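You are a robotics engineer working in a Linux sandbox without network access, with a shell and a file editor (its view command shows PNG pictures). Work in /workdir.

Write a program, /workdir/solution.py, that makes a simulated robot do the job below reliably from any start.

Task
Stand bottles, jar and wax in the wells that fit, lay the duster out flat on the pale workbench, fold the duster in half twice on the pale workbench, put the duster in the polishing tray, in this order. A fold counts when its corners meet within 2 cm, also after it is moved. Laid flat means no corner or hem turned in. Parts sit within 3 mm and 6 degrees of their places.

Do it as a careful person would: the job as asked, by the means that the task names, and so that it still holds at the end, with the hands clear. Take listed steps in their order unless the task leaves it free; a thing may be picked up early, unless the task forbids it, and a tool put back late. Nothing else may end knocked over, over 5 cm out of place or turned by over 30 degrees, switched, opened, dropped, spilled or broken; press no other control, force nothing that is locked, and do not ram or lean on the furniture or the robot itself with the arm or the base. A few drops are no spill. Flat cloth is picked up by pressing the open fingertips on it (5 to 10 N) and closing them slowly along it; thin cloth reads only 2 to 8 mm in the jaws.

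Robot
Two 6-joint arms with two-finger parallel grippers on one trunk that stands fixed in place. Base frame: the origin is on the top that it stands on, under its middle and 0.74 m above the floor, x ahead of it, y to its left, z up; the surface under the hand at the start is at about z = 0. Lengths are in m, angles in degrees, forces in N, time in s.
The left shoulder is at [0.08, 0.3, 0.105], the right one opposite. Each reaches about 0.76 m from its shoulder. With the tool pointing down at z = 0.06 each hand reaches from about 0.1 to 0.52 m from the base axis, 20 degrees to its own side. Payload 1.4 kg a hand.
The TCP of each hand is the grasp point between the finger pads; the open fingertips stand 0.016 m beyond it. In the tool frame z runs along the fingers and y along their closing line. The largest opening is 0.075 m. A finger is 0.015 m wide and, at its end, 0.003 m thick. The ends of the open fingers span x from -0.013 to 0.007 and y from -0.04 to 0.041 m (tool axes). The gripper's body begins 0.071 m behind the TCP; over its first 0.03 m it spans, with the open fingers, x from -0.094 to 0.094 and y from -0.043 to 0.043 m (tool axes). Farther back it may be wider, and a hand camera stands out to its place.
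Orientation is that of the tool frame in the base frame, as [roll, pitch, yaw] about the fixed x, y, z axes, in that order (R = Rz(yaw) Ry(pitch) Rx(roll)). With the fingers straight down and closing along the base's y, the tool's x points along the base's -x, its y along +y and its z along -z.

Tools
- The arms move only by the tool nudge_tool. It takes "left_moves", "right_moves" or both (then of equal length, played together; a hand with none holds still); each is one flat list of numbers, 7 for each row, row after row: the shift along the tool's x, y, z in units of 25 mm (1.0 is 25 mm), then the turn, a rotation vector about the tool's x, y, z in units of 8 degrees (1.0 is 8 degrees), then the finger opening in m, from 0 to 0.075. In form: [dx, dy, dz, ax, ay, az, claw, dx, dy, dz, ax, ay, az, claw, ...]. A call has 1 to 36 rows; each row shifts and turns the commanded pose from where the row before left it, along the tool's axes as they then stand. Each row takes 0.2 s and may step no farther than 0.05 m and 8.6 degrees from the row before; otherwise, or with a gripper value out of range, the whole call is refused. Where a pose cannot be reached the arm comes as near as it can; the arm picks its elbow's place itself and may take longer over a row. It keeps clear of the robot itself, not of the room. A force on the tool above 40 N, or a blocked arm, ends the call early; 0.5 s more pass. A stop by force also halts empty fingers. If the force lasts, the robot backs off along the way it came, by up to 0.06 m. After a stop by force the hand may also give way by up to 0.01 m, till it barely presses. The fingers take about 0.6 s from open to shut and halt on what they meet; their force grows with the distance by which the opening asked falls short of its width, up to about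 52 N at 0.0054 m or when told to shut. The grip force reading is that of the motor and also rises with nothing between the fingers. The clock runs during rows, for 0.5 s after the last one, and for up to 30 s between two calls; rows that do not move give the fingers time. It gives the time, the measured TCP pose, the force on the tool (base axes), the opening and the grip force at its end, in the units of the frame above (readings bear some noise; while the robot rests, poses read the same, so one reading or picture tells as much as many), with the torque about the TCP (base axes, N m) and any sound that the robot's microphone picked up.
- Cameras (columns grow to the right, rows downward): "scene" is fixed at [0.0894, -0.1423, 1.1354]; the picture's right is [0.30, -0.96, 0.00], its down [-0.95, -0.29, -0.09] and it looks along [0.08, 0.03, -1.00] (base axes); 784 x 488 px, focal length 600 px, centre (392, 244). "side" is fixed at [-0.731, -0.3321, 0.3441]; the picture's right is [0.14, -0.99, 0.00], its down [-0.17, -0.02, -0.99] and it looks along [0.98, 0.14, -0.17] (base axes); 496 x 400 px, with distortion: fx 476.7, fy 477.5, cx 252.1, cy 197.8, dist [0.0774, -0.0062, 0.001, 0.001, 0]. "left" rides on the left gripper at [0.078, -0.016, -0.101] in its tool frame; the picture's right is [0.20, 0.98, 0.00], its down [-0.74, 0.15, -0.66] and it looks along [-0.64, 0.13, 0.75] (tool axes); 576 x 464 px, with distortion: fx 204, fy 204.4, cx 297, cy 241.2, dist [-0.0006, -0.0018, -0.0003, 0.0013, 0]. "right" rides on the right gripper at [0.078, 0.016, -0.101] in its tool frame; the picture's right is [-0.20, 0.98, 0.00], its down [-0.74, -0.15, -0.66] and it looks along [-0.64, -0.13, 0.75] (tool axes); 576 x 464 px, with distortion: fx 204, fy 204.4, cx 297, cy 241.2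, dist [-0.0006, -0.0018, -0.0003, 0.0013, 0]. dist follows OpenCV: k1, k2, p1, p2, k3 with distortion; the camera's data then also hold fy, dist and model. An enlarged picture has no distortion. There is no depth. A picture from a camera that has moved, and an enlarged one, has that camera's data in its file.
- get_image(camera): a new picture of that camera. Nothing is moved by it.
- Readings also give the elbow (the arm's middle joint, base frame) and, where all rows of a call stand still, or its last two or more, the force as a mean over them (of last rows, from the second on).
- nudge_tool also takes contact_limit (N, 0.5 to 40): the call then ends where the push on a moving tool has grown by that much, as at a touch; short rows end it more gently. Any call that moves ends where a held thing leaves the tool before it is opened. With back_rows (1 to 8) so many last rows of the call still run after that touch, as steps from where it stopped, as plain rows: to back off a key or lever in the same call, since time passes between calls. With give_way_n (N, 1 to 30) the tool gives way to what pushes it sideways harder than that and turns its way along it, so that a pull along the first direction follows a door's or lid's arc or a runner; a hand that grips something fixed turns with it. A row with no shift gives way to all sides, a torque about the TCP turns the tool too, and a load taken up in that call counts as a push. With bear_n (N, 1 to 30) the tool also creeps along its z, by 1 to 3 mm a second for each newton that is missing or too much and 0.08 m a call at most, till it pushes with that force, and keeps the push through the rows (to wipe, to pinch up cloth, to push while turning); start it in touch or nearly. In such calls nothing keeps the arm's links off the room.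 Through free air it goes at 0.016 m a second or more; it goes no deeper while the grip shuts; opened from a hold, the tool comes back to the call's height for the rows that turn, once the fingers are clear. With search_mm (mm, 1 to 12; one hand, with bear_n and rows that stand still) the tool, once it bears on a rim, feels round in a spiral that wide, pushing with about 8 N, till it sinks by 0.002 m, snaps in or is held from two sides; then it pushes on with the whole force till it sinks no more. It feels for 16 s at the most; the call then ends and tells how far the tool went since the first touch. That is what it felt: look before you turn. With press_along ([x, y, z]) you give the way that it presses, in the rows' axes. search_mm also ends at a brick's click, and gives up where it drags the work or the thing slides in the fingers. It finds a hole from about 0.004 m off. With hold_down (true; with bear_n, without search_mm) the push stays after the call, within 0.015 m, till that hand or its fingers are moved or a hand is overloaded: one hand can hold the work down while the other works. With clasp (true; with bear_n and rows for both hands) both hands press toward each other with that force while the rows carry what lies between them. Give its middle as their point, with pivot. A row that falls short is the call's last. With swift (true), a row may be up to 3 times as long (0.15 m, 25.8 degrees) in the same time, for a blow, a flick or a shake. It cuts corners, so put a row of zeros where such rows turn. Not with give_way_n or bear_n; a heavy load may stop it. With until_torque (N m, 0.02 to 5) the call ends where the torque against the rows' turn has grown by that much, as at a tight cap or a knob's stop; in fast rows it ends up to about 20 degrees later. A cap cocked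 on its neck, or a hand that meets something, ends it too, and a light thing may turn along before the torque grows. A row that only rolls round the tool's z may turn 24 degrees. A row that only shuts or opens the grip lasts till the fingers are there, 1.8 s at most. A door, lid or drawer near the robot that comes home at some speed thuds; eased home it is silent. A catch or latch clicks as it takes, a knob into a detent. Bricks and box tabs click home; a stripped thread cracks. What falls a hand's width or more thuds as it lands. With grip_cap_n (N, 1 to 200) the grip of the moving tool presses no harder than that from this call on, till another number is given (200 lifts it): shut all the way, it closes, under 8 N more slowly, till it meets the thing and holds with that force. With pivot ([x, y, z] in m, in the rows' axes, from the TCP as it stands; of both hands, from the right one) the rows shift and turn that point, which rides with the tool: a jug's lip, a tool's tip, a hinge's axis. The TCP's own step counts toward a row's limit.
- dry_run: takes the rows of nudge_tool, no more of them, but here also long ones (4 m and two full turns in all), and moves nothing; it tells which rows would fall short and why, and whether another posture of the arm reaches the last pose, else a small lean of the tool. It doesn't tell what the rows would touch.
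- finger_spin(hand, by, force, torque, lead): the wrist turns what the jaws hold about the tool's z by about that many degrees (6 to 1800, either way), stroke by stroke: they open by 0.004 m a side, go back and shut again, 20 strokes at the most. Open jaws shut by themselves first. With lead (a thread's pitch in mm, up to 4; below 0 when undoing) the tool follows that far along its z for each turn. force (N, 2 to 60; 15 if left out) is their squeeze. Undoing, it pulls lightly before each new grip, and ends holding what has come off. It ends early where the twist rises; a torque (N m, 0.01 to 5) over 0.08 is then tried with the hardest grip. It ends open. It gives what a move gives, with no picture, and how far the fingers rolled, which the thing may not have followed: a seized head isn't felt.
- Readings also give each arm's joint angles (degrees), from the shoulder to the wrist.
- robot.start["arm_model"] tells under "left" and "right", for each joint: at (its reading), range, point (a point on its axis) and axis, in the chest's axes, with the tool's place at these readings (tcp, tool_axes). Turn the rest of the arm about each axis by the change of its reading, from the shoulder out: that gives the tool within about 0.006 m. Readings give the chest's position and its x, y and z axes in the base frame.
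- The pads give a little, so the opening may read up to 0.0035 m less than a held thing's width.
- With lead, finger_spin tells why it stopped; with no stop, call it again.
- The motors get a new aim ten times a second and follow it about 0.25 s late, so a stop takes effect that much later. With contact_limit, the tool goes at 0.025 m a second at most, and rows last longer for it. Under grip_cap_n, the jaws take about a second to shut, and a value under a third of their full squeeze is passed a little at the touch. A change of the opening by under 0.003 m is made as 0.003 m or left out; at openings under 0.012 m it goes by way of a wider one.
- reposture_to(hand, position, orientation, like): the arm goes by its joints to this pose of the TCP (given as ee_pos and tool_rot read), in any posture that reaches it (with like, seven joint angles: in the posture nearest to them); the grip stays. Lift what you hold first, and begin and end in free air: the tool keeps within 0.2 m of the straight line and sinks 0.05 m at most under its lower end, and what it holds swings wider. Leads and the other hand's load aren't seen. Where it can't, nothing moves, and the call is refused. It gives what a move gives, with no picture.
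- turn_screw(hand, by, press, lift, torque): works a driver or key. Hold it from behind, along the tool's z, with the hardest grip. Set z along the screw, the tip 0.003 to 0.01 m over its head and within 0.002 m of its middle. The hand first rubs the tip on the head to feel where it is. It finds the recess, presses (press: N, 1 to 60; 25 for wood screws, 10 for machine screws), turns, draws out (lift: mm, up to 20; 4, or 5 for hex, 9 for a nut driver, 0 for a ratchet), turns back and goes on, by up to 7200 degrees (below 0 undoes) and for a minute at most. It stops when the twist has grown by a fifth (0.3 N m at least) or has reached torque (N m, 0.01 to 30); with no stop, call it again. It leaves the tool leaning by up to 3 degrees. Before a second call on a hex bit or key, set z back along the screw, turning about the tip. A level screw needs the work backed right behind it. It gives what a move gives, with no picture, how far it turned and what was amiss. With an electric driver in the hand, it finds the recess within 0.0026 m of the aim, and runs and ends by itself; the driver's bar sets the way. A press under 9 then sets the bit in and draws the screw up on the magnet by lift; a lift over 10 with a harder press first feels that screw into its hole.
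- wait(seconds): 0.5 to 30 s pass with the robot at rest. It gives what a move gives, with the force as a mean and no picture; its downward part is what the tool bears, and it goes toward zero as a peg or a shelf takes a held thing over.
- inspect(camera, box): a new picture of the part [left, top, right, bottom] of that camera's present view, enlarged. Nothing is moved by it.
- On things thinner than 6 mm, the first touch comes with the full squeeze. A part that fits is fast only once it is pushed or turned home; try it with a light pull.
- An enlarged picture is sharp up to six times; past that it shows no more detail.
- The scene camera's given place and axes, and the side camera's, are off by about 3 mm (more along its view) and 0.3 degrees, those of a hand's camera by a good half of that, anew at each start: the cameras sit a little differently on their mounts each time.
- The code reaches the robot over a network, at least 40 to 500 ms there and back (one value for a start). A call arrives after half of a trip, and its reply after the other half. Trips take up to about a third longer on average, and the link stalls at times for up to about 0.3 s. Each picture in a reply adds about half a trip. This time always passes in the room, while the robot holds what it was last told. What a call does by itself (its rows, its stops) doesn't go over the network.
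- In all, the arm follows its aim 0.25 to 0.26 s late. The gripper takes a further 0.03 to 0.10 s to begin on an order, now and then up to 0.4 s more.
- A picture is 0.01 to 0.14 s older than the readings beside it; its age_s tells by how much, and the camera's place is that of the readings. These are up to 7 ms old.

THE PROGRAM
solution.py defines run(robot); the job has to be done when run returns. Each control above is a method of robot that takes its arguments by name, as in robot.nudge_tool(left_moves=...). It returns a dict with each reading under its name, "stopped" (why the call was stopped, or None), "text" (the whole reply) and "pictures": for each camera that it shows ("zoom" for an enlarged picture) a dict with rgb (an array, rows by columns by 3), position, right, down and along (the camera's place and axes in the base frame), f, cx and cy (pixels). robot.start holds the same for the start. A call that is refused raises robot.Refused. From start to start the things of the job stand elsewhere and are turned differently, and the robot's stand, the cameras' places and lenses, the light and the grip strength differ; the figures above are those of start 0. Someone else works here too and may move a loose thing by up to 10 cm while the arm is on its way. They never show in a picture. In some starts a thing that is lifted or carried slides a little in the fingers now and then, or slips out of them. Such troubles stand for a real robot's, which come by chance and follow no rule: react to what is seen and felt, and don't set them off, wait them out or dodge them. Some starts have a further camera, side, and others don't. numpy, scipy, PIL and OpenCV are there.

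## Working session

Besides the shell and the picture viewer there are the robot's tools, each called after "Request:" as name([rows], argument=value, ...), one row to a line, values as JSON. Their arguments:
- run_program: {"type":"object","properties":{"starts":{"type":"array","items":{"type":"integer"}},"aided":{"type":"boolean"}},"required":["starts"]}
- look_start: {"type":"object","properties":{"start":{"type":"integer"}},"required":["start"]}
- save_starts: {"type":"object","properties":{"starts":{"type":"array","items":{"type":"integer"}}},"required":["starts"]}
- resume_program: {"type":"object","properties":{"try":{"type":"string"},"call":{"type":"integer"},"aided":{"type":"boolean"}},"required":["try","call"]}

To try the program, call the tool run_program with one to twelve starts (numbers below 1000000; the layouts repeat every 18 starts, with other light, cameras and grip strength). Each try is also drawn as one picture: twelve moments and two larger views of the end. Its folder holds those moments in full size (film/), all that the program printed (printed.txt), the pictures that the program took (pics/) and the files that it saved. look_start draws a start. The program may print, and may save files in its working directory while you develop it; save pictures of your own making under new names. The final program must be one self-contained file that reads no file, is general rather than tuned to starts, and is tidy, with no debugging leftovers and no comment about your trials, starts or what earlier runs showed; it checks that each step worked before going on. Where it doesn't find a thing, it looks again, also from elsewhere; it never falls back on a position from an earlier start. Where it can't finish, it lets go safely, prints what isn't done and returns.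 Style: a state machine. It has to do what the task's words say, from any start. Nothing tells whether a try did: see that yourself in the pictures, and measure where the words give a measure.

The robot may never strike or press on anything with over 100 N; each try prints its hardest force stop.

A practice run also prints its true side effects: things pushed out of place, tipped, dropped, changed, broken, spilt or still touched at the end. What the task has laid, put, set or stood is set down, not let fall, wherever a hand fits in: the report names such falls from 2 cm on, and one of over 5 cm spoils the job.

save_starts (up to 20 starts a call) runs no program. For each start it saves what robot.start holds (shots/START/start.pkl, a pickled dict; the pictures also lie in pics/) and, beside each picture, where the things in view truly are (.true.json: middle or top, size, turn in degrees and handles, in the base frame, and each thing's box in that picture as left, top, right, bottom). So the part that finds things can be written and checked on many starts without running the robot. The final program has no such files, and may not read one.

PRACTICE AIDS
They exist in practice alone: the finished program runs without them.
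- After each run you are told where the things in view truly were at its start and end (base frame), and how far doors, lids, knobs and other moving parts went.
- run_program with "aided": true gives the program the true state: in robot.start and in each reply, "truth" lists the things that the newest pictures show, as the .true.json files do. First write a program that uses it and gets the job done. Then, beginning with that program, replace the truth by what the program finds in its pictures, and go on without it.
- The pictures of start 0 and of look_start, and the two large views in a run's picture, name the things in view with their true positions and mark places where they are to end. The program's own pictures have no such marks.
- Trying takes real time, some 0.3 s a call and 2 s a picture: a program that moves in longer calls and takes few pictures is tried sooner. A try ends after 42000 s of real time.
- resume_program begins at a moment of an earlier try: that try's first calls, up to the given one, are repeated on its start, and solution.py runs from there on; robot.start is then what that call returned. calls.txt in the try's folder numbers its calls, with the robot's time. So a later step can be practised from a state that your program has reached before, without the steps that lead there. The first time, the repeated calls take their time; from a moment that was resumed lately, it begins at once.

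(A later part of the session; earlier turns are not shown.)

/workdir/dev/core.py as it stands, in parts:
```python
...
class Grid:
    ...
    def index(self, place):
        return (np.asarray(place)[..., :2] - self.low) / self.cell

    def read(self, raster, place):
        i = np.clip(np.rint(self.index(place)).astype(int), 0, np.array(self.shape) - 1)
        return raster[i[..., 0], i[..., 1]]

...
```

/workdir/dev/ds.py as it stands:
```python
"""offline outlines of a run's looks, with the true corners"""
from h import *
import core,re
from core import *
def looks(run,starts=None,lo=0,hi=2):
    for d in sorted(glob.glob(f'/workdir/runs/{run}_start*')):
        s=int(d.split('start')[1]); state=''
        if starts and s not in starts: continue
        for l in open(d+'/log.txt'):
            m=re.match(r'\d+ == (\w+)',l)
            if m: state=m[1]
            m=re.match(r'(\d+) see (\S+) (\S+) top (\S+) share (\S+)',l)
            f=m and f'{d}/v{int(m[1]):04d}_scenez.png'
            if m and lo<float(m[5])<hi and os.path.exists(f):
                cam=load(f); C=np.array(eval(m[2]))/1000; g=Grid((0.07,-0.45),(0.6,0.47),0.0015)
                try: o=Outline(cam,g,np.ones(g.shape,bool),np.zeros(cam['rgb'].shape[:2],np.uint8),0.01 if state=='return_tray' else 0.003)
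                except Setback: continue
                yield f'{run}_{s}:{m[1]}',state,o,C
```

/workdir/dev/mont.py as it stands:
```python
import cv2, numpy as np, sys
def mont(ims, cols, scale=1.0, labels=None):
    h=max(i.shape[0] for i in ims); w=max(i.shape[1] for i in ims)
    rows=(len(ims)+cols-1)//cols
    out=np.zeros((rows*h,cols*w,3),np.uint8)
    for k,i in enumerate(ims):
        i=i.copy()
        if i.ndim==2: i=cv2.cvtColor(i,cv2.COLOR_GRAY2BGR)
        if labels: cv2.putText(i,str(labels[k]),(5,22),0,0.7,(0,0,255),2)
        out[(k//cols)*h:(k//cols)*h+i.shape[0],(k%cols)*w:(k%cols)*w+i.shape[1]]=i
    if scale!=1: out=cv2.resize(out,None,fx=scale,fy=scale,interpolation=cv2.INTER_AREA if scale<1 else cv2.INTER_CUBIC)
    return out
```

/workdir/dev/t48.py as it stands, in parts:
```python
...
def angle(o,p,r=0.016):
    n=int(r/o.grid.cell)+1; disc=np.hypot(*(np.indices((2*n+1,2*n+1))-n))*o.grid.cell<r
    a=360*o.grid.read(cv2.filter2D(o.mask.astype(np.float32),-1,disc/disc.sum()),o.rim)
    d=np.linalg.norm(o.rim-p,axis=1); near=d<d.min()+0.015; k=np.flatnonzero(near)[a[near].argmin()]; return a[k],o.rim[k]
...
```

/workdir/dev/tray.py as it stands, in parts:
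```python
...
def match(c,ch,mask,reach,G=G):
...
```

```bash
cd /workdir && python3 dev/sq.py 149 55,56,57,58,64,65,66,67,68,69,70,71; python3 dev/fl.py 149 56,65,64,66,57,71
```

```text
## 55 <park> <fetch> 206:.16 T 221:.20 i20 249:.53 i27 274:.75 O34 296:.29 G33 326:.55 G33 361:.70 O33 384:.41 h G34 415:.89 O28 437:.30 X(pinch took no) 455:.34 G33 490:.61 X(pinch took no) i29 531:.81 i24 552:.63 i27 575:.62 i23 599:.61 G26 633:.65 i27 654:.68 i26 679:.67 G26 712:.75 X(pinch took no) 732:.76 O29 755:.36 h G31
## 56 <park> <fetch> 199:.16 T 215:.23 G27 241:.40 G30 268:.41 i37 296:.40 i27 320:.46 X(pinch took no) 339:.47 i23 363:.59 G26 390:.78 O30 414:.64 h G30 440:.98[354,348,353,356]s23z15 W 452:.98[355,348,353,356]s23z15 O32 471:.64 h G29 497:.97[354,352,352,345]s21z10 W 508:.97[354,352,352,345]s20z10 O30 529:.53 h G32 554:.96[352,354,345,345]s19z21 W 565:.96[352,354,345,345]s20z21 W 576:.96[345,352,354,345]s16z21 W 588:.96[352,354,345,345]s16z21 h O32 612:.63 h G30 639:.97[356,354,352,343]s22z11 W 648:.98[356,353,352,345]s22z11 O30 674:.73 h G29 699:.95[352,353,350,336]s20z11 W 708:.97[351,350,351,346]s12z20 W 718:.97[350,350,351,346]s12z20 h O32 741:.66 h G32 766:.98[350,350,353,356]s19z16 W 778:.98[350,350,353,356]s19z13 h O32 801:.62 h G31 824:.87 O34
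## 57 <park> <fetch> 214:.16 T 232:.21 i30 262:.40 i19 i24 314:.60 i26 338:.70 i30 364:.74 O28 386:.65 h G30 413:.95[331,352,356,351]s12z7 h O30 434:.73 h G32 459:.96[349,352,342,345]s10z4 W 471:.96[350,352,342,346]s9z4 h O33 495:.69 h G32 520:.97[353,351,352,347]s11z11 <fold> <check> 538:.50 <fold2> 547:.49[355,173,353,176]s5g[5,11] <press> 600:.25[178,178,181,175]s8g13 <stow> 612:.25[178,178,183,175]s9g15 REJ 613:.25 i13 639:.19 T 657:.28 i12 680:.37 i18 703:.56 i29 732:.79 G27 761:.74 i27 785:.73 O29 807:.65 G29 834:.87 X(pinch took no)
## 58 <park> <fetch> 245:.06 T 262:.17 i17 287:.26 G36 318:.34 i20 341:.54 i25 363:.66 i22 386:.69 i25 410:.68 i25 433:.70 i25 456:.68 i25 478:.70 i28 500:.74 O29 525:.34 G28 549:.82 G31 578:.96[348,338,351,353]s7z3 <fold> <check> 596:.49 <fold2> 605:.49[172,352,176,353]s4g[4,8] <press> 661:.24[178,177,175,169]s5g9 <stow> 672:.24[178,177,175,169]s4g10 <stow> 680:.24[169,177,177,175]s4g9 <TRAY> 714:.24[173,178,176,172]s6g7 <return> <return> 746:.24[174,172,175,168]s5g8
## 64 <park> <fetch> 190:.19 T 206:.28 G37 237:.61 i25 259:.74 O31 280:.63 h G30 302:.96[339,355,349,349]s13z12 W 311:.96[338,355,349,350]s10z9 <fold> <check> 329:.50 <fold2> 340:.50[174,355,176,357]s6g[3,5] <press> 392:.25[177,176,176,178]s4g16 <stow> 403:.25[177,177,176,178]s4g16 REJ 404:.25 T i26 445:.30 G27 472:.27 G32 497:.31 G26 G29 545:.63 i32 566:.89 O32 588:.65 h G32 611:.98[353,350,350,357]s17z18 W 621:.98[357,353,350,350]s17z17 h O33 642:.54 h G33 666:.98[351,353,357,343]s8z16 W 677:.98[353,351,356,351]s22z16 X(pinch took no) 697:.96[342,352,350,351]s20z14 W 708:.97[346,351,352,352]s20z14 O31 730:.65 h G30 756:.96[342,334,352,359]s20z9 W 766:.96[344,334,351,359]s21z9 O32 787:.68 G29
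## 65 <park> <fetch> 192:.19 T 209:.22 G26 236:.48 i26 261:.83 X(pinch took no) 279:.84 O33 301:.63 h G32 325:.97[350,350,348,355]s15z1 h O34 344:.53 h G33 369:.96[348,355,355,329]s12z12 h X(pinch took no) 389:.96[349,341,354,351]s9z12 <fold> <check> 408:.48 i34 433:.54 h G34 460:.88 O33 481:.64 h G32 504:.96[346,352,356,343]s16z13 O29 529:.71 h G32 552:.94[337,348,355,342]s13z14 W 567:.94[337,348,355,342]s8z12 h O32 589:.59 h G31 613:.96[352,341,350,348]s14z1 W 623:.96[351,340,351,352]s16z1 h O33 645:.55 G32 669:.94[327,348,343,354]s24z16 W 681:.93[333,344,332,354]s24z16 W W 704:.93[333,344,332,354]s20z20 W O32 739:.63 G29 766:.98[349,352,357,350]s19z6 W 779:.98[347,352,355,352]s19z6 O31 803:.72 h G30 827:.96[348,344,354,341]s14z19 W 838:.97[347,345,355,348]s11z19 W h O31 871:.68 h G32 895:.95[343,354,343,353]s27z1 O31
## 66 <park> <fetch> 203:.15 T X(fingers met something) <fetch> 212:.09 T 230:.29 i17 253:.32 i25 278:.36 i21 301:.40 i20 i21 350:.54 i22 374:.64 i27 396:.72 O30 419:.58 G30 445:.96[343,344,354,350]s14z11 O32 469:.67 h G32 492:.91[341,349,348,322]s16z25 O33 515:.67 h G33 540:.96[347,349,344,355]s17z5 W h O34 574:.62 h G31 597:.95[355,352,347,331]s17z19 h O31 619:.72 h G32 643:.88 O33 662:.67 h G32 685:.96[347,352,347,354]s15z6 h O34 708:.61 h G32 732:.93[352,345,351,325]s14z18 h O31 754:.71 h G33 779:.87 O34 801:.72 h G31
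## 67 <park> <fetch> 195:.12(part) T X(left arm met) <fetch> 204:.23(part) T X(left arm met) <fetch> 212:.22(part) T X(1 steps farther) <fetch> 226:.23 T X(left arm met) <fetch> 231:.21 T X(fingers met something) <fetch> 239:.17 T X(fingers met something) <fetch> 247:.22 T X(fingers met something) <fetch> 255:.23 T X(fingers met something) <fetch> 263:.24 T X(1 steps farther) <fetch> 276:.18(part) T X(left arm met) <fetch> 282:.16 T 297:.22 G27 325:.57 i25 347:.81 X(pinch took no) 366:.82 X(pinch took no) 385:.83 O34 407:.65 h G30 429:.95[348,356,343,343]s20z5 X(pinch took no) 448:.94[335,350,348,350]s9z4 h O31 470:.52 h G33 495:.97[355,350,354,343]s7z16 <fold> <check> 514:.50 <fold2> 525:.50[174,355,177,360]s6g[4,18](part) <press> 583:.25[178,176,177,175]s5g20 <stow> 594:.25[178,176,177,175]s5g19 <stow> 605:.25[175,177,178,176]s5g21 X(fingers did not) <stow> 636:.24[173,175,176,177]s7g20 X(fingers did not) <stow> 670:.25[176,174,176,176]s5g18 <TRAY> 705:.25[175,175,176,178]s6g16 <return> REDO <fetch> 707:.24 T 725:.20 i25 750:.65 i31 774:.86 O34 796:.63 h G32 818:.97[340,355,354,350]s13z6 h O34 837:.58 G33 859:.99[352,344,357,355]s7z17 <fold> 860:.99[352,344,358,355]s7z17 <check> 877:.50 <fold2> 889:.50[173,357,178,357]s5g[4,25](part) <press> 946:.25[180,176,180,175]s5g13 <stow> 957:.25[179,175,180,175]s5g13 <stow> 965:.25[174,179,177,180]s5g13 <TRAY> 998:.25[172,174,180,178]s5g12 <return> <return> 1018:.25[174,174,180,177]s6g12
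## 68 <park> <fetch> 196:.16(part) T 213:.30 i23 236:.61 i23 262:.87 O30 288:.73(part) G26 315:.95[352,356,340,339]s14z7 h O32 339:.71(part) h G32 363:.94[342,351,336,350]s21z6 W 375:.95[350,350,334,352]s22z6 h O33 399:.55 h G30 425:.97[355,346,350,353]s21z18 W 438:.97[355,346,349,353]s13z17 <fold> 439:.97[354,346,349,353]s13z17 <check> 457:.50 <fold2> 469:.50[357,173,359,175]s4g[9,20] <fold2> 510:.50[357,177,356,174]s4g[7,18] <fold2> 559:.50[357,177,355,174]s4g[7,21] <fold2> 570:.49[176,349,175,355]s4g[8,22] <fold2> 611:.50[176,355,174,358]s4g[7,26] <fold2> 654:.50[176,355,176,357]s4g[6,26] <fold2> 664:.49[176,350,175,356]s4g[7,26] 666:.50 <fetch> 668:.48 T 686:.21 i24 715:.24 G32 745:.29 G29 771:.36 i28 796:.67 i29
## 69 <park> <fetch> 200:.06 T 215:.19 i17 240:.45 i30 261:.88 O33 284:.74 h G32 306:.97[347,347,354,352]s6z5 <fold> <check> 324:.50 <fold2> 335:.50[175,357,176,357]s6g[5,9] <press> 388:.25[178,176,175,177]s3g12 <stow> 399:.25[178,177,176,177]s4g12 <stow> 408:.25[175,177,179,175]s4g11 <TRAY> 443:.25[171,180,179,173]s6g11 <return> REDO <fetch> 445:.24 T 462:.18 i23 489:.26 X(pinch took no) 508:.27 i26 531:.70 X(pinch took no) 552:.69 X(pinch took no) 572:.67 i25 594:.70 G27 620:.74 i27 645:.62 i29 667:.80 X(pinch took no) 688:.74 O29 712:.51 G31 740:.88 X(pinch took no) i24 784:.89 O32
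## 70 <park> <fetch> 234:.24 T 251:.29 i18 277:.53 i21 299:.57 i23 323:.71 O29 343:.64 G29 370:.84 X(pinch took no) 391:.82 G31 415:.90 O34 437:.67 h G32 461:.97[352,347,351,350]s7z7 W 474:.97[352,347,352,350]s6z7 h O32 497:.64 G34 523:.99[355,351,356,353]s13z4 O34 544:.68 G31 567:.94[333,357,346,343]s13z3 W 579:.95[340,357,343,342]s14z3 W 589:.96[341,357,349,345]s14z3 O29 611:.67 h G34 637:.97[335,353,358,355]s7z9 <fold> <check> 654:.50 <fold2> 663:.49[174,353,178,358]s5g[6,8](part) <press> 714:.26[180,176,187,175]s12g18 <stow> 725:.26[176,178,176,189]s12g18 REJ 726:.26 i12 748:.41 i33 779:.89 O34 801:.74 h G32 825:.97[345,342,357,353]s7z9 <fold> <check> 844:.50 <fold2> 855:.49[174,356,174,357]s4g[3,8](part) <fold2> 899:.50[174,357,176,357]s3g[3,8](part) <press> 951:.25[180,182,176,172]s5g15 <stow> 962:.25[179,183,176,173]s5g14 <stow> 970:.25[174,177,182,176]s6g15 <TRAY> 1005:.25[173,182,176,177]s6g13 <return> <return> 1025:.25[175,174,183,176]s8g13
## 71 <park> <fetch> 196:.17 T 212:.21 T 226:.16 i20 253:.40 i33 283:.87 O33 304:.73 h G33 330:.97[350,348,353,346]s6z8 <fold> <check> 347:.50 <fold2> 357:.50[172,354,177,356]s4g[4,8] <press> 412:.25[181,181,187,167]s7g12 <stow> 424:.26[180,179,187,173]s8g12 REJ 425:.26 i32 457:.52 i29 483:.80 O33 505:.69 G27 532:.96[350,345,349,348]s8z4 <fold> <check> 551:.49 <fold2> 561:.49[171,356,173,351]s6g[7,13] <press> 615:.25[177,176,181,179]s4g19 <stow> 628:.25[177,173,180,181]s7g23 REJ 629:.25 X(pinch took no) 649:.24 i15 674:.26 T 691:.20 i31 722:.48 i29

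## 56
 414 0.64 s24 c2NL(158,26;z1) c3NR(26,133;z2) H ['c2:23', 'c3:34'] G30 -11 
 440 0.98 s23 c0FR(37,10;z10) c1FL(10,11;z15) c2NL(11,28;z1) c3NR(28,37;z1) W [182,-161] 
 452 0.98 s23 c0FR(39,10;z10) c1FL(10,11;z15) c2NL(11,32;z1) c3NR(32,39;z1)  ['c2:37', 'c1:34'] O32 88 
 471 0.64 s29 c0NR(39,99;z8) c3NL(174,39;z1) H ['c3:19', 'c0:21'] G29 -5 
 497 0.97 s21 c0NR(39,8;z5) c1FR(8,6;z10) c2FL(6,38;z8) c3NL(38,39;z1) W [181,213] 
 508 0.97 s20 c0NR(39,8;z5) c1FR(8,6;z10) c2FL(6,38;z8) c3NL(38,39;z1)  ['c3:15', 'c0:42'] O30 1 
 529 0.53 s28 c1NR(182,20;z1) c2NL(20,193;z1) H ['c2:26', 'c1:22'] G32 -3 
 554 0.96 s19 c0FR(17,19;z1) c1NR(19,25;z1) c2NL(25,26;z1) c3FL(26,17;z21) W [187,-145] 
 565 0.96 s20 c0FR(17,17;z1) c1NR(17,26;z1) c2NL(26,26;z1) c3FL(26,17;z21) W [523,195] 
 576 0.96 s16 c0FR(14,17;z1) c1NR(17,26;z1) c2NL(26,23;z1) c3FL(23,14;z21) W [523,195] 
 588 0.96 s16 c0FR(14,17;z1) c1NR(17,26;z1) c2NL(26,23;z1) c3FL(23,14;z21) H ['c2:26', 'c1:8'] O32 1 
 612 0.63 s27 c0NR(32,185;z1) c3NL(210,32;z5) H ['c3:27', 'c0:25'] G30 0 
 639 0.97 s22 c0NR(32,16;z1) c1FR(16,12;z11) c2FL(12,39;z6) c3NL(39,32;z1) W [190,218] 
 648 0.98 s22 c0NR(33,16;z1) c1FR(16,12;z11) c2FL(12,38;z6) c3NL(38,33;z1)  ['c0:35', 'c1:24'] O30 91 
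 674 0.73 s24 c2NR(112,30;z1) c3NL(30,185;z7) H ['c3:25', 'c2:24'] G29 -3 
 699 0.95 s20 c0FL(35,8;z1) c1FR(8,6;z1) c2NR(6,40;z1) c3NL(40,35;z11) W [182,215] 
 708 0.97 s12 c0FL(16,8;z1) c1FR(8,6;z1) c2NR(6,25;z1) c3NL(25,16;z20) W [169,214] 
 718 0.97 s12 c0FL(15,8;z1) c1FR(8,6;z1) c2NR(6,26;z1) c3NL(26,15;z20) H ['c3:10', 'c2:26'] O32 0 
 741 0.66 s10 c0NL(143,18;z1) c1NR(18,164;z13) H ['c0:25', 'c1:22'] G32 -1 
 766 0.98 s19 c0NL(10,20;z1) c1NR(20,13;z16) c2FR(13,20;z9) c3FL(20,10;z1) W [188,-152] 
 778 0.98 s19 c0NL(10,11;z1) c1NR(11,6;z13) c2FR(6,20;z9) c3FL(20,10;z1) H ['c0:23', 'c1:20'] O32 0 
 801 0.62 s26 c2NR(154,34;z1) c3NL(34,171;z12) H ['c3:24', 'c2:24'] G31 -4 
## 65
 301 0.63 s7 c0NL(153,8;z1) c1NR(8,142;z1) H ['c0:20', 'c1:23'] G32 -1 
 325 0.97 s15 c0NL(7,7;z1) c1NR(7,32;z1) c2FR(32,7;z1) c3FL(7,7;z1) H ['c0:22', 'c1:7'] O34 1 
 344 0.53 s28 c2NR(197,9;z3) c3NL(9,197;z1) H ['c3:22', 'c2:24'] G33 0 
 369 0.96 s12 c0FL(11,1;z1) c1FR(1,6;z12) c2NR(6,13;z8) c3NL(13,11;z4) H ['c3:27', 'c2:22'] 
 389 0.96 s9 c0FL(5,2;z1) c1FR(2,19;z12) c2NR(19,12;z10) c3NL(12,5;z2) 
 390 0.96 s9 c0FL(5,2;z1) c1FR(2,19;z12) c2NR(19,12;z10) c3NL(12,5;z2)  ['c3:175', 'c2:164'] FOLD 
 481 0.64 s5 c0NL(142,7;z1) c1NR(7,149;z1) H ['c0:22', 'c1:21'] G32 2 
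 504 0.96 s16 c0NL(27,13;z13) c1NR(13,30;z1) c2FR(30,0;z1) c3FL(0,27;z2)  ['c1:25', 'c2:32'] O29 90 
 529 0.71 s7 c0NL(3,164;z1) c3NR(181,3;z1) H ['c0:25', 'c3:23'] G32 0 
 552 0.94 s13 c0NL(14,24;z5) c1FL(24,13;z14) c2FR(13,8;z4) c3NR(8,14;z5) W [515,215] 
 567 0.94 s8 c0NL(14,19;z5) c1FL(19,7;z12) c2FR(7,8;z4) c3NR(8,14;z5) H ['c0:26', 'c3:21'] O32 2 
 589 0.59 s24 c1NL(171,25;z1) c2NR(25,218;z1) H ['c1:19', 'c2:22'] G31 0 
 613 0.96 s14 c0FL(10,28;z1) c1NL(28,29;z1) c2NR(29,10;z1) c3FR(10,10;z1) W [186,206] 
 623 0.96 s16 c0FL(10,22;z1) c1NL(22,29;z1) c2NR(29,10;z1) c3FR(10,10;z1) H ['c1:9', 'c2:19'] O33 -1 
 645 0.55 s12 c0NL(25,165;z6) c3NR(181,25;z1)  ['c0:43', 'c3:44'] G32 1 
 669 0.94 s24 c0NL(21,25;z1) c1FL(25,26;z16) c2FR(26,13;z9) c3NR(13,21;z16) W [127,-147] 
 681 0.93 s24 c0NL(19,26;z1) c1FL(26,31;z16) c2FR(31,11;z12) c3NR(11,19;z14) W [117,192] 
 691 0.93 s24 c0NL(20,25;z1) c1FL(25,31;z16) c2FR(31,11;z12) c3NR(11,20;z14) W [468,168] 
 704 0.93 s20 c0NL(20,14;z1) c1FL(14,23;z20) c2FR(23,11;z12) c3NR(11,20;z14) W [468,168] 
 718 0.93 s20 c0NL(20,14;z1) c1FL(14,23;z20) c2FR(23,11;z12) c3NR(11,20;z14)  ['c0:41', 'c3:37'] O32 -1 
 739 0.63 s26 c1NL(214,37;z4) c2NR(37,188;z1)  ['c1:16', 'c2:38'] G29 -1 
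 766 0.98 s19 c0FL(8,26;z6) c1NL(26,17;z1) c2NR(17,3;z1) c3FR(3,8;z1) W [139,219] 
 779 0.98 s19 c0FL(8,28;z6) c1NL(28,16;z1) c2NR(16,4;z1) c3FR(4,8;z1)  ['c2:38', 'c3:36'] O31 90 
 803 0.72 s21 c0NR(117,25;z1) c1NL(25,186;z16) H ['c1:22', 'c0:22'] G30 -4 
 827 0.96 s14 c0NR(10,28;z6) c1NL(28,15;z19) c2FL(15,11;z3) c3FR(11,10;z14) W [180,218] 
 838 0.97 s11 c0NR(10,18;z6) c1NL(18,8;z19) c2FL(8,11;z3) c3FR(11,10;z14) W [178,219] 
 850 0.97 s11 c0NR(10,18;z6) c1NL(18,8;z19) c2FL(8,11;z3) c3FR(11,10;z14) H ['c1:19', 'c0:25'] O31 3 
 871 0.68 s24 c2NL(127,18;z2) c3NR(18,199;z1) H ['c2:23', 'c3:4'] G32 9 
 895 0.95 s27 c0FR(49,6;z1) c1FL(6,7;z1) c2NL(7,33;z1) c3NR(33,49;z1)  ['c2:39', 'c1:38'] O31 85 
## 64
 280 0.63 s24 c0NL(156,24;z5) c1NR(24,96;z1) H ['c0:27', 'c1:14'] G30 -4 
 302 0.96 s13 c0NL(9,23;z12) c1NR(23,19;z1) c2FR(19,2;z1) c3FL(2,9;z1) W [184,205] 
 311 0.96 s10 c0NL(8,21;z9) c1NR(21,19;z1) c2FR(19,2;z1) c3FL(2,8;z1) 
 312 0.96 s10 c0NL(8,21;z9) c1NR(21,19;z1) c2FR(19,2;z1) c3FL(2,8;z1)  ['c0:170', 'c1:161'] FOLD 
 588 0.65 s10 c0NL(4,127;z1) c3NR(157,4;z7) H ['c0:25', 'c3:17'] G32 1 
 611 0.98 s17 c0NL(9,24;z1) c1FL(24,20;z18) c2FR(20,21;z1) c3NR(21,9;z1) W [519,199] 
 621 0.98 s17 c0NL(9,14;z1) c1FL(14,12;z17) c2FR(12,21;z1) c3NR(21,9;z1) H ['c0:23', 'c3:15'] O33 2 
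 642 0.54 s10 c1NL(188,11;z1) c2NR(11,203;z7) H ['c1:23', 'c2:12'] G33 0 
 666 0.98 s8 c0FL(6,36;z14) c1NL(36,17;z1) c2NR(17,7;z10) c3FR(7,6;z16) W [187,206] 
 677 0.98 s22 c0FL(6,38;z14) c1NL(38,31;z3) c2NR(31,9;z10) c3FR(9,6;z16)  ['c3:35', 'c2:31'] 
 697 0.96 s20 c0FL(10,32;z14) c1NL(32,32;z1) c2NR(32,14;z4) c3FR(14,10;z9) W [193,199] 
 708 0.97 s20 c0FL(8,37;z14) c1NL(37,28;z1) c2NR(28,15;z4) c3FR(15,8;z9)  ['c3:32', 'c2:33'] O31 -89 
 730 0.65 s34 c0NL(87,33;z12) c1NR(33,166;z1) H ['c0:24', 'c1:16'] G30 4 
 756 0.96 s20 c0NL(2,30;z7) c1NR(30,35;z1) c2FR(35,6;z5) c3FL(6,2;z9) W [183,-161] 
 766 0.96 s21 c0NL(2,32;z7) c1NR(32,34;z1) c2FR(34,6;z5) c3FL(6,2;z9)  ['c0:39', 'c3:44'] O32 84 
 787 0.68 s24 c1NL(180,33;z2) c2NR(33,89;z6)  ['c1:20', 'c2:34'] G29 -2 
## 66
 419 0.58 s23 c1NL(107,66;z10) c2NR(66,144;z1)  ['c1:35', 'c2:16'] G30 2 
 445 0.96 s14 c0FL(4,5;z2) c1NL(5,34;z11) c2NR(34,15;z1) c3FR(15,4;z1)  ['c1:32', 'c2:29'] O32 0 
 469 0.67 s6 c0NL(7,162;z1) c3NR(174,7;z7) H ['c0:17', 'c3:21'] G32 1 
 492 0.91 s16 c0NL(41,26;z1) c1FL(26,19;z1) c2FR(19,22;z25) c3NR(22,41;z2)  ['c1:36', 'c2:32'] O33 5 
 515 0.67 s28 c0NL(13,121;z9) c3NR(131,13;z1) H ['c0:14', 'c3:22'] G33 -1 
 540 0.96 s17 c0NL(7,30;z4) c1FL(30,21;z1) c2FR(21,24;z5) c3NR(24,7;z1) W [514,129] 
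 551 0.96 s17 c0NL(7,30;z4) c1FL(30,21;z1) c2FR(21,24;z5) c3NR(24,7;z1) H ['c0:15', 'c3:17'] O34 0 
 574 0.62 s27 c1NL(169,14;z14) c2NR(14,150;z1) H ['c1:20', 'c2:22'] G31 -1 
 597 0.95 s17 c0FL(10,11;z11) c1NL(11,16;z19) c2NR(16,14;z1) c3FR(14,10;z17) H ['c1:18', 'c2:22'] O31 2 
 619 0.72 s6 c0NL(12,169;z1) c3NR(183,12;z1) H ['c0:11', 'c3:19'] G32 2 
 662 0.67 s18 c0NL(31,143;z1) c3NR(137,31;z1) H ['c0:14', 'c3:17'] G32 -3 
 685 0.96 s15 c0NL(7,11;z1) c1FL(11,7;z1) c2FR(7,33;z6) c3NR(33,7;z1) H ['c0:15', 'c3:16'] O34 1 
 708 0.61 s18 c1NL(142,9;z11) c2NR(9,164;z1) H ['c1:21', 'c2:22'] G32 0 
 732 0.93 s14 c0FL(10,16;z15) c1NL(16,16;z2) c2NR(16,23;z4) c3FR(23,10;z18) H ['c1:25', 'c2:26'] O31 2 
 754 0.71 s6 c0NL(13,195;z1) c3NR(175,13;z4) H ['c0:10', 'c3:20'] G33 -3 
 801 0.72 s11 c0NL(27,118;z1) c3NR(102,27;z1) H ['c0:7', 'c3:5'] G31 0 
## 57
 386 0.65 s24 c0NR(109,44;z1) c1NL(44,75;z1) H ['c1:19', 'c0:20'] G30 0 
 413 0.95 s12 c0NR(8,21;z4) c1NL(21,16;z1) c2FL(16,5;z1) c3FR(5,8;z7) H ['c1:19', 'c0:17'] O30 1 
 434 0.73 s7 c2NL(165,6;z1) c3NR(6,179;z1) H ['c2:18', 'c3:18'] G32 1 
 459 0.96 s10 c0FR(9,4;z4) c1FL(4,19;z1) c2NL(19,12;z1) c3NR(12,9;z1) W [185,-143] 
 471 0.96 s9 c0FR(7,4;z4) c1FL(4,17;z1) c2NL(17,13;z1) c3NR(13,7;z1) H ['c2:19', 'c3:14'] O33 0 
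 495 0.69 s11 c0NR(165,8;z1) c1NL(8,187;z11) H ['c1:15', 'c0:18'] G32 0 
 520 0.97 s11 c0NR(11,7;z1) c1NL(7,19;z1) c2FL(19,7;z5) c3FR(7,11;z11) 
 521 0.97 s11 c0NR(11,7;z1) c1NL(7,19;z1) c2FL(19,7;z5) c3FR(7,11;z11)  ['c1:157', 'c3:172'] FOLD 
 807 0.65 s42 c2NR(65,91;z1) c3NL(91,111;z12)  ['c3:32', 'c2:35'] G29 -3 
## 71
 304 0.73 s6 c1NL(104,7;z1) c2NR(7,111;z1) H ['c1:19', 'c2:20'] G33 0 
 330 0.97 s6 c0FL(0,2;z2) c1NL(2,9;z1) c2NR(9,3;z8) c3FR(3,0;z1) 
 331 0.97 s6 c0FL(0,2;z2) c1NL(2,9;z1) c2NR(9,3;z8) c3FR(3,0;z1)  ['c1:169', 'c2:169'] FOLD 
 505 0.69 s31 c0NL(44,163;z1) c3NR(109,44;z1)  ['c0:27', 'c3:32'] G27 -2 
 532 0.96 s8 c0NL(2,9;z1) c1FL(9,11;z4) c2FR(11,0;z1) c3NR(0,2;z1) 
 533 0.96 s8 c0NL(2,9;z1) c1FL(9,11;z4) c2FR(11,0;z1) c3NR(0,2;z1)  ['c0:167', 'c3:175'] FOLD 
```

```bash
cd /workdir && cat > dev/t70.py <<'EOF'
"""hG landings: grip distance from the corner against the corner's state afterwards"""
import sys,re,glob
import numpy as np
rows=[]
def off(C):
    # each corner's distance from the best square through the three best corners
    best=None
    for skip in range(4):
        for sg in (1,-1):
            Q=352*np.array([[0,0],[1,0],[1,sg],[0,sg]],float); idx=[k for k in range(4) if k!=skip]
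            a=C[idx,:2]-C[idx,:2].mean(0); b=Q[idx]-Q[idx].mean(0)
            t=np.angle(((a[:,0]+1j*a[:,1])*(b[:,0]-1j*b[:,1])).sum())
            P=(Q-Q[idx].mean(0)); P=(P[:,0]+1j*P[:,1])*np.exp(1j*t); P=np.c_[P.real,P.imag]+C[idx,:2].mean(0)
            e=np.linalg.norm(P-C[:,:2],axis=1)
            if best is None or e[idx].sum()<best[0]: best=(e[idx].sum(),e)
    return best[1]
for f in sorted(glob.glob('/workdir/runs/14[3-9]_start*/log.txt')):
    pend=None; prev=None; g=False
    for l in open(f):
        m=re.match(r'(\d+) see (\S+) (\S+) top (\S+) share (\S+) (\S+) stray (\d+) (\S+)',l)
        if m:
            C=np.array(eval(m[2]),float); sh=float(m[5])
            if pend and g and sh>0.9:
                e=off(C); ks=[int(p[4][1]) for p in pend]; hem0=356-np.linalg.norm(prev[ks[0],:2]-prev[ks[1],:2])
                for p,k in zip(pend,ks): rows.append((f[14:26],m[1],p[0],int(p[4][3:]),hem0,prev[k,2],e[k],C[k,2],max(e[j] for j in range(4) if j not in ks)))
            prev=C; pend=None; g=False
        m=re.match(r'\d+ take HEM (.*)',l)
        if m: pend=eval(m[1])
        if re.match(r'\d+ +inward True',l): g=True
print(len(rows))
for clean in (1,0):
  for arm in 'lr':
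    for lo,hi in ((0,15),(15,19),(19,22),(22,25),(25,40)):
        R=[r for r in rows if (r[4]<14)==clean and r[2]==arm and lo<=r[3]<hi]
        print('clean' if clean else 'dirty',arm,lo,hi,len(R),sorted(int(r[6]) for r in R))
print('far',np.percentile([r[8] for r in rows],[25,50,75,90]))
EOF
python3 dev/t70.py
```

```text
186
clean l 0 15 2 [3, 38]
clean l 15 19 10 [2, 2, 4, 4, 4, 4, 4, 9, 17, 35]
clean l 19 22 20 [1, 1, 1, 2, 2, 2, 3, 3, 3, 3, 4, 5, 7, 7, 9, 10, 10, 24, 26, 44]
clean l 22 25 16 [1, 1, 1, 2, 2, 3, 5, 5, 6, 6, 7, 7, 13, 14, 18, 35]
clean l 25 40 6 [2, 2, 3, 3, 5, 16]
clean r 0 15 3 [1, 9, 22]
clean r 15 19 10 [2, 3, 3, 4, 4, 5, 9, 9, 11, 41]
clean r 19 22 17 [0, 1, 1, 2, 3, 3, 10, 11, 13, 14, 15, 17, 19, 22, 24, 25, 38]
clean r 22 25 19 [0, 1, 1, 2, 3, 3, 4, 5, 5, 5, 5, 6, 7, 13, 16, 31, 31, 33, 35]
clean r 25 40 5 [3, 3, 10, 11, 32]
dirty l 0 15 4 [3, 3, 20, 37]
dirty l 15 19 4 [3, 4, 11, 33]
dirty l 19 22 11 [0, 1, 3, 5, 6, 10, 14, 20, 37, 40, 51]
dirty l 22 25 9 [0, 1, 1, 1, 1, 3, 7, 8, 30]
dirty l 25 40 11 [3, 3, 3, 4, 5, 6, 10, 28, 29, 50, 52]
dirty r 0 15 6 [2, 9, 20, 32, 42, 56]
dirty r 15 19 5 [0, 2, 30, 43, 73]
dirty r 19 22 11 [1, 2, 2, 2, 3, 3, 4, 6, 14, 14, 39]
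dirty r 22 25 13 [1, 3, 3, 5, 7, 11, 12, 16, 19, 22, 23, 24, 37]
dirty r 25 40 4 [2, 5, 9, 43]
far [ 2.73955648  4.69441725 10.78580133 19.20784211]
```

```bash
cd /workdir && cat dev/cr.py; dev/py dev/cr.py 149 6 260 65:325,369,504,552,613,766,827,895 66:540,597,685,732 64:302,611,666 57:459 70:461,523
```

```text
"""crops round the cloth of overlays: run cols h s:n,n"""
import sys,glob,os; sys.path.insert(0,'/workdir/dev')
from ds import *
from mont import mont
run,cols,h=sys.argv[1],int(sys.argv[2]),int(sys.argv[3]); ims=[];labs=[]
for a in sys.argv[4:]:
    s,ns=a.split(':')
    for n in ns.split(','):
        f=f'/workdir/runs/{run}_start{s}/v{int(n):04d}_scenez.png'; cam=load(f)
        C=np.array([t for t in cam['truth'] if t['name']=='duster'][0]['own_corners']); m=(C[:,:2].min(0)+C[:,:2].max(0))/2
        g=Grid(m-0.205,m+0.205,0.41/h); im=g.picture(cam,0.003)[0][::-1,::-1,::-1].copy()
        for k,q in enumerate(C):
            i=g.index(q); uv=(int(g.shape[1]-1-i[1]),int(g.shape[0]-1-i[0])); cv2.circle(im,uv,2,(255,0,0),1); cv2.putText(im,'%d'%(1000*q[2]),(uv[0]-8,uv[1]+(16 if uv[1]>h/2 else -6)),0,0.45,(255,0,0),1)
        ims.append(im); labs.append(f'{s}:{n}')
cv2.imwrite('/workdir/view/m.png',mont(ims,cols,1,labs))
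```

View /workdir/view/m.png

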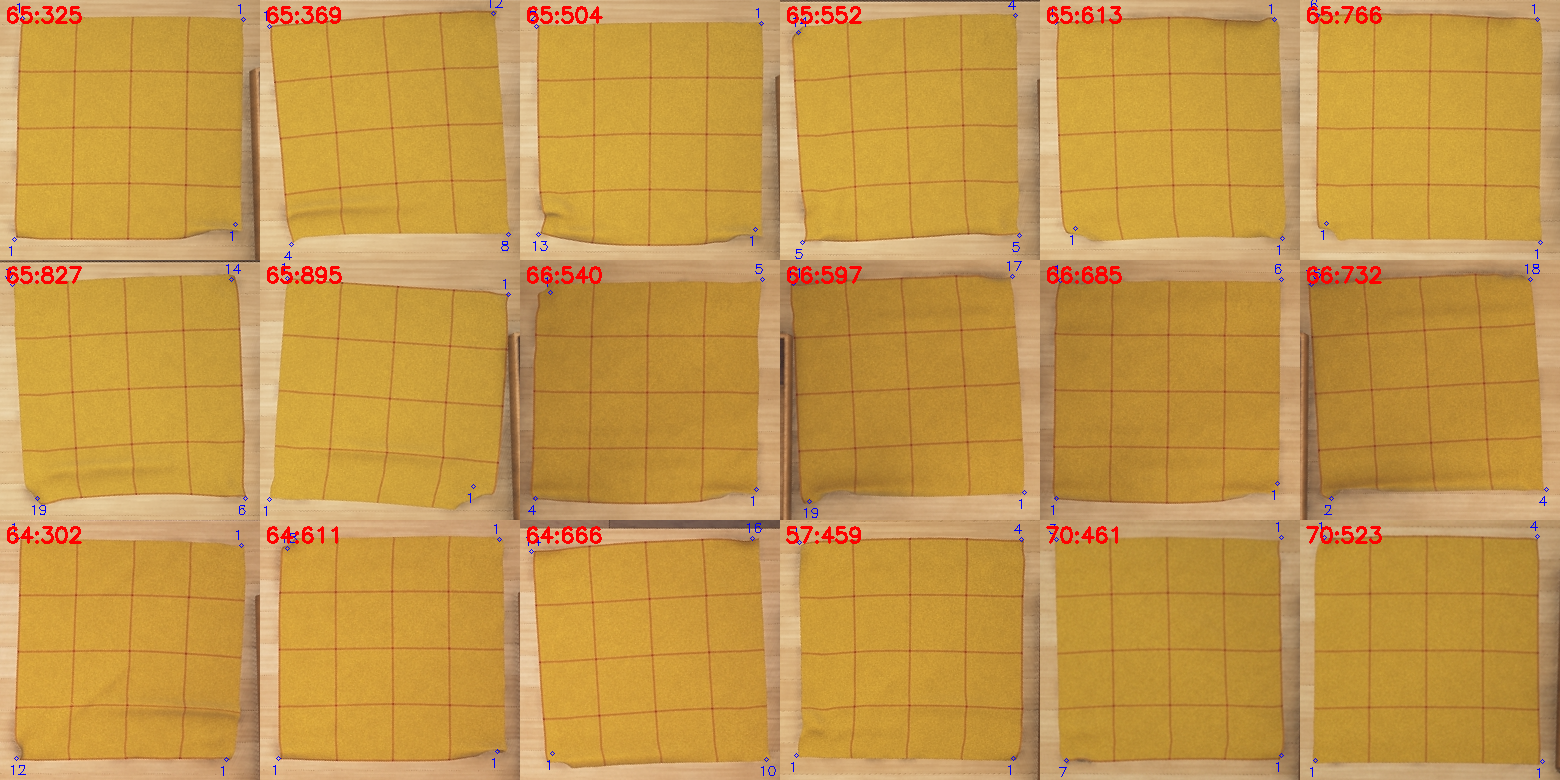

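```bash
cd /workdir && python3 - <<'EOF'
import re
s=open('dev/t70.py').read()
s=s.replace("for p,k in zip(pend,ks): rows.append((","for p,k,w in zip(pend,ks,W): rows.append((").replace("if j not in ks)))","if j not in ks),w,p[3],p[2]))")
s=s.replace("        if re.match(r'\\d+ +inward True',l)","        m=re.match(r'\\d+ +widths (.*)',l)\n        if m: W=[float(x) for x in re.findall(r'0\\.\\d+',m[1])]\n        if re.match(r'\\d+ +inward True',l)")
s=s[:s.index('for clean in')]+'''
for lo,hi in ((0,.0006),(.0006,.0009),(.0009,.0012),(.0012,.0015),(.0015,.0018),(.0018,.0022),(.0022,1)):
    R=[r for r in rows if r[4]<14 and lo<=r[9]<hi]
    print(lo,hi,len(R),sorted((int(r[6]) for r in R)),[(int(r[6]),int(r[7])) for r in R if r[6]>12])
'''
open('dev/t71.py','w').write(s)
EOF
python3 dev/t71.py; grep -E "^(523|461) see" runs/149_start70/log.txt; dev/py dev/cr.py 149 3 520 65:325,504 66:685 64:611,666 70:523
```

```text
186
0 0.0006 0 [] []
0.0006 0.0009 0 [] []
0.0009 0.0012 0 [] []
0.0012 0.0015 1 [1] []
0.0015 0.0018 44 [0, 0, 1, 1, 1, 1, 1, 2, 2, 2, 2, 2, 2, 2, 2, 3, 3, 3, 3, 3, 3, 4, 4, 4, 5, 5, 5, 5, 6, 7, 7, 7, 7, 10, 11, 11, 13, 16, 17, 19, 22, 35, 35, 38] [(16, 2), (19, 1), (38, 1), (35, 1), (22, 8), (13, 4), (35, 1), (17, 9)]
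0.0018 0.0022 62 [1, 1, 1, 1, 1, 2, 2, 2, 3, 3, 3, 3, 3, 3, 3, 3, 3, 3, 4, 4, 4, 4, 4, 4, 5, 5, 5, 5, 5, 6, 6, 7, 9, 9, 9, 9, 9, 10, 10, 10, 11, 13, 13, 14, 14, 15, 16, 17, 18, 22, 24, 24, 25, 26, 31, 31, 32, 33, 35, 38, 41, 44] [(25, 1), (38, 1), (26, 1), (13, 9), (33, 1), (31, 1), (44, 1), (22, 1), (24, 1), (15, 1), (16, 8), (17, 1), (35, 1), (31, 1), (14, 13), (24, 1), (14, 2), (13, 1), (32, 1), (18, 1), (41, 1)]
0.0022 1 1 [2] []
461 see [[184,-148,1],[177,191,7],[525,208,3],[528,-147,1]] 0.99 top 0.01 share 0.97 [352,347,351,350] stray 7 [1,9,3,2] whole 1 [339, 492, 344, 348, 487, 355]
523 see [[491,-146,4],[489,191,1],[137,204,1],[136,-153,1]] 0.99 top 0.012 share 0.99 [355,351,356,353] stray 13 [1,4,9,2] whole 1 [337, 497, 355, 352, 492, 357]
```

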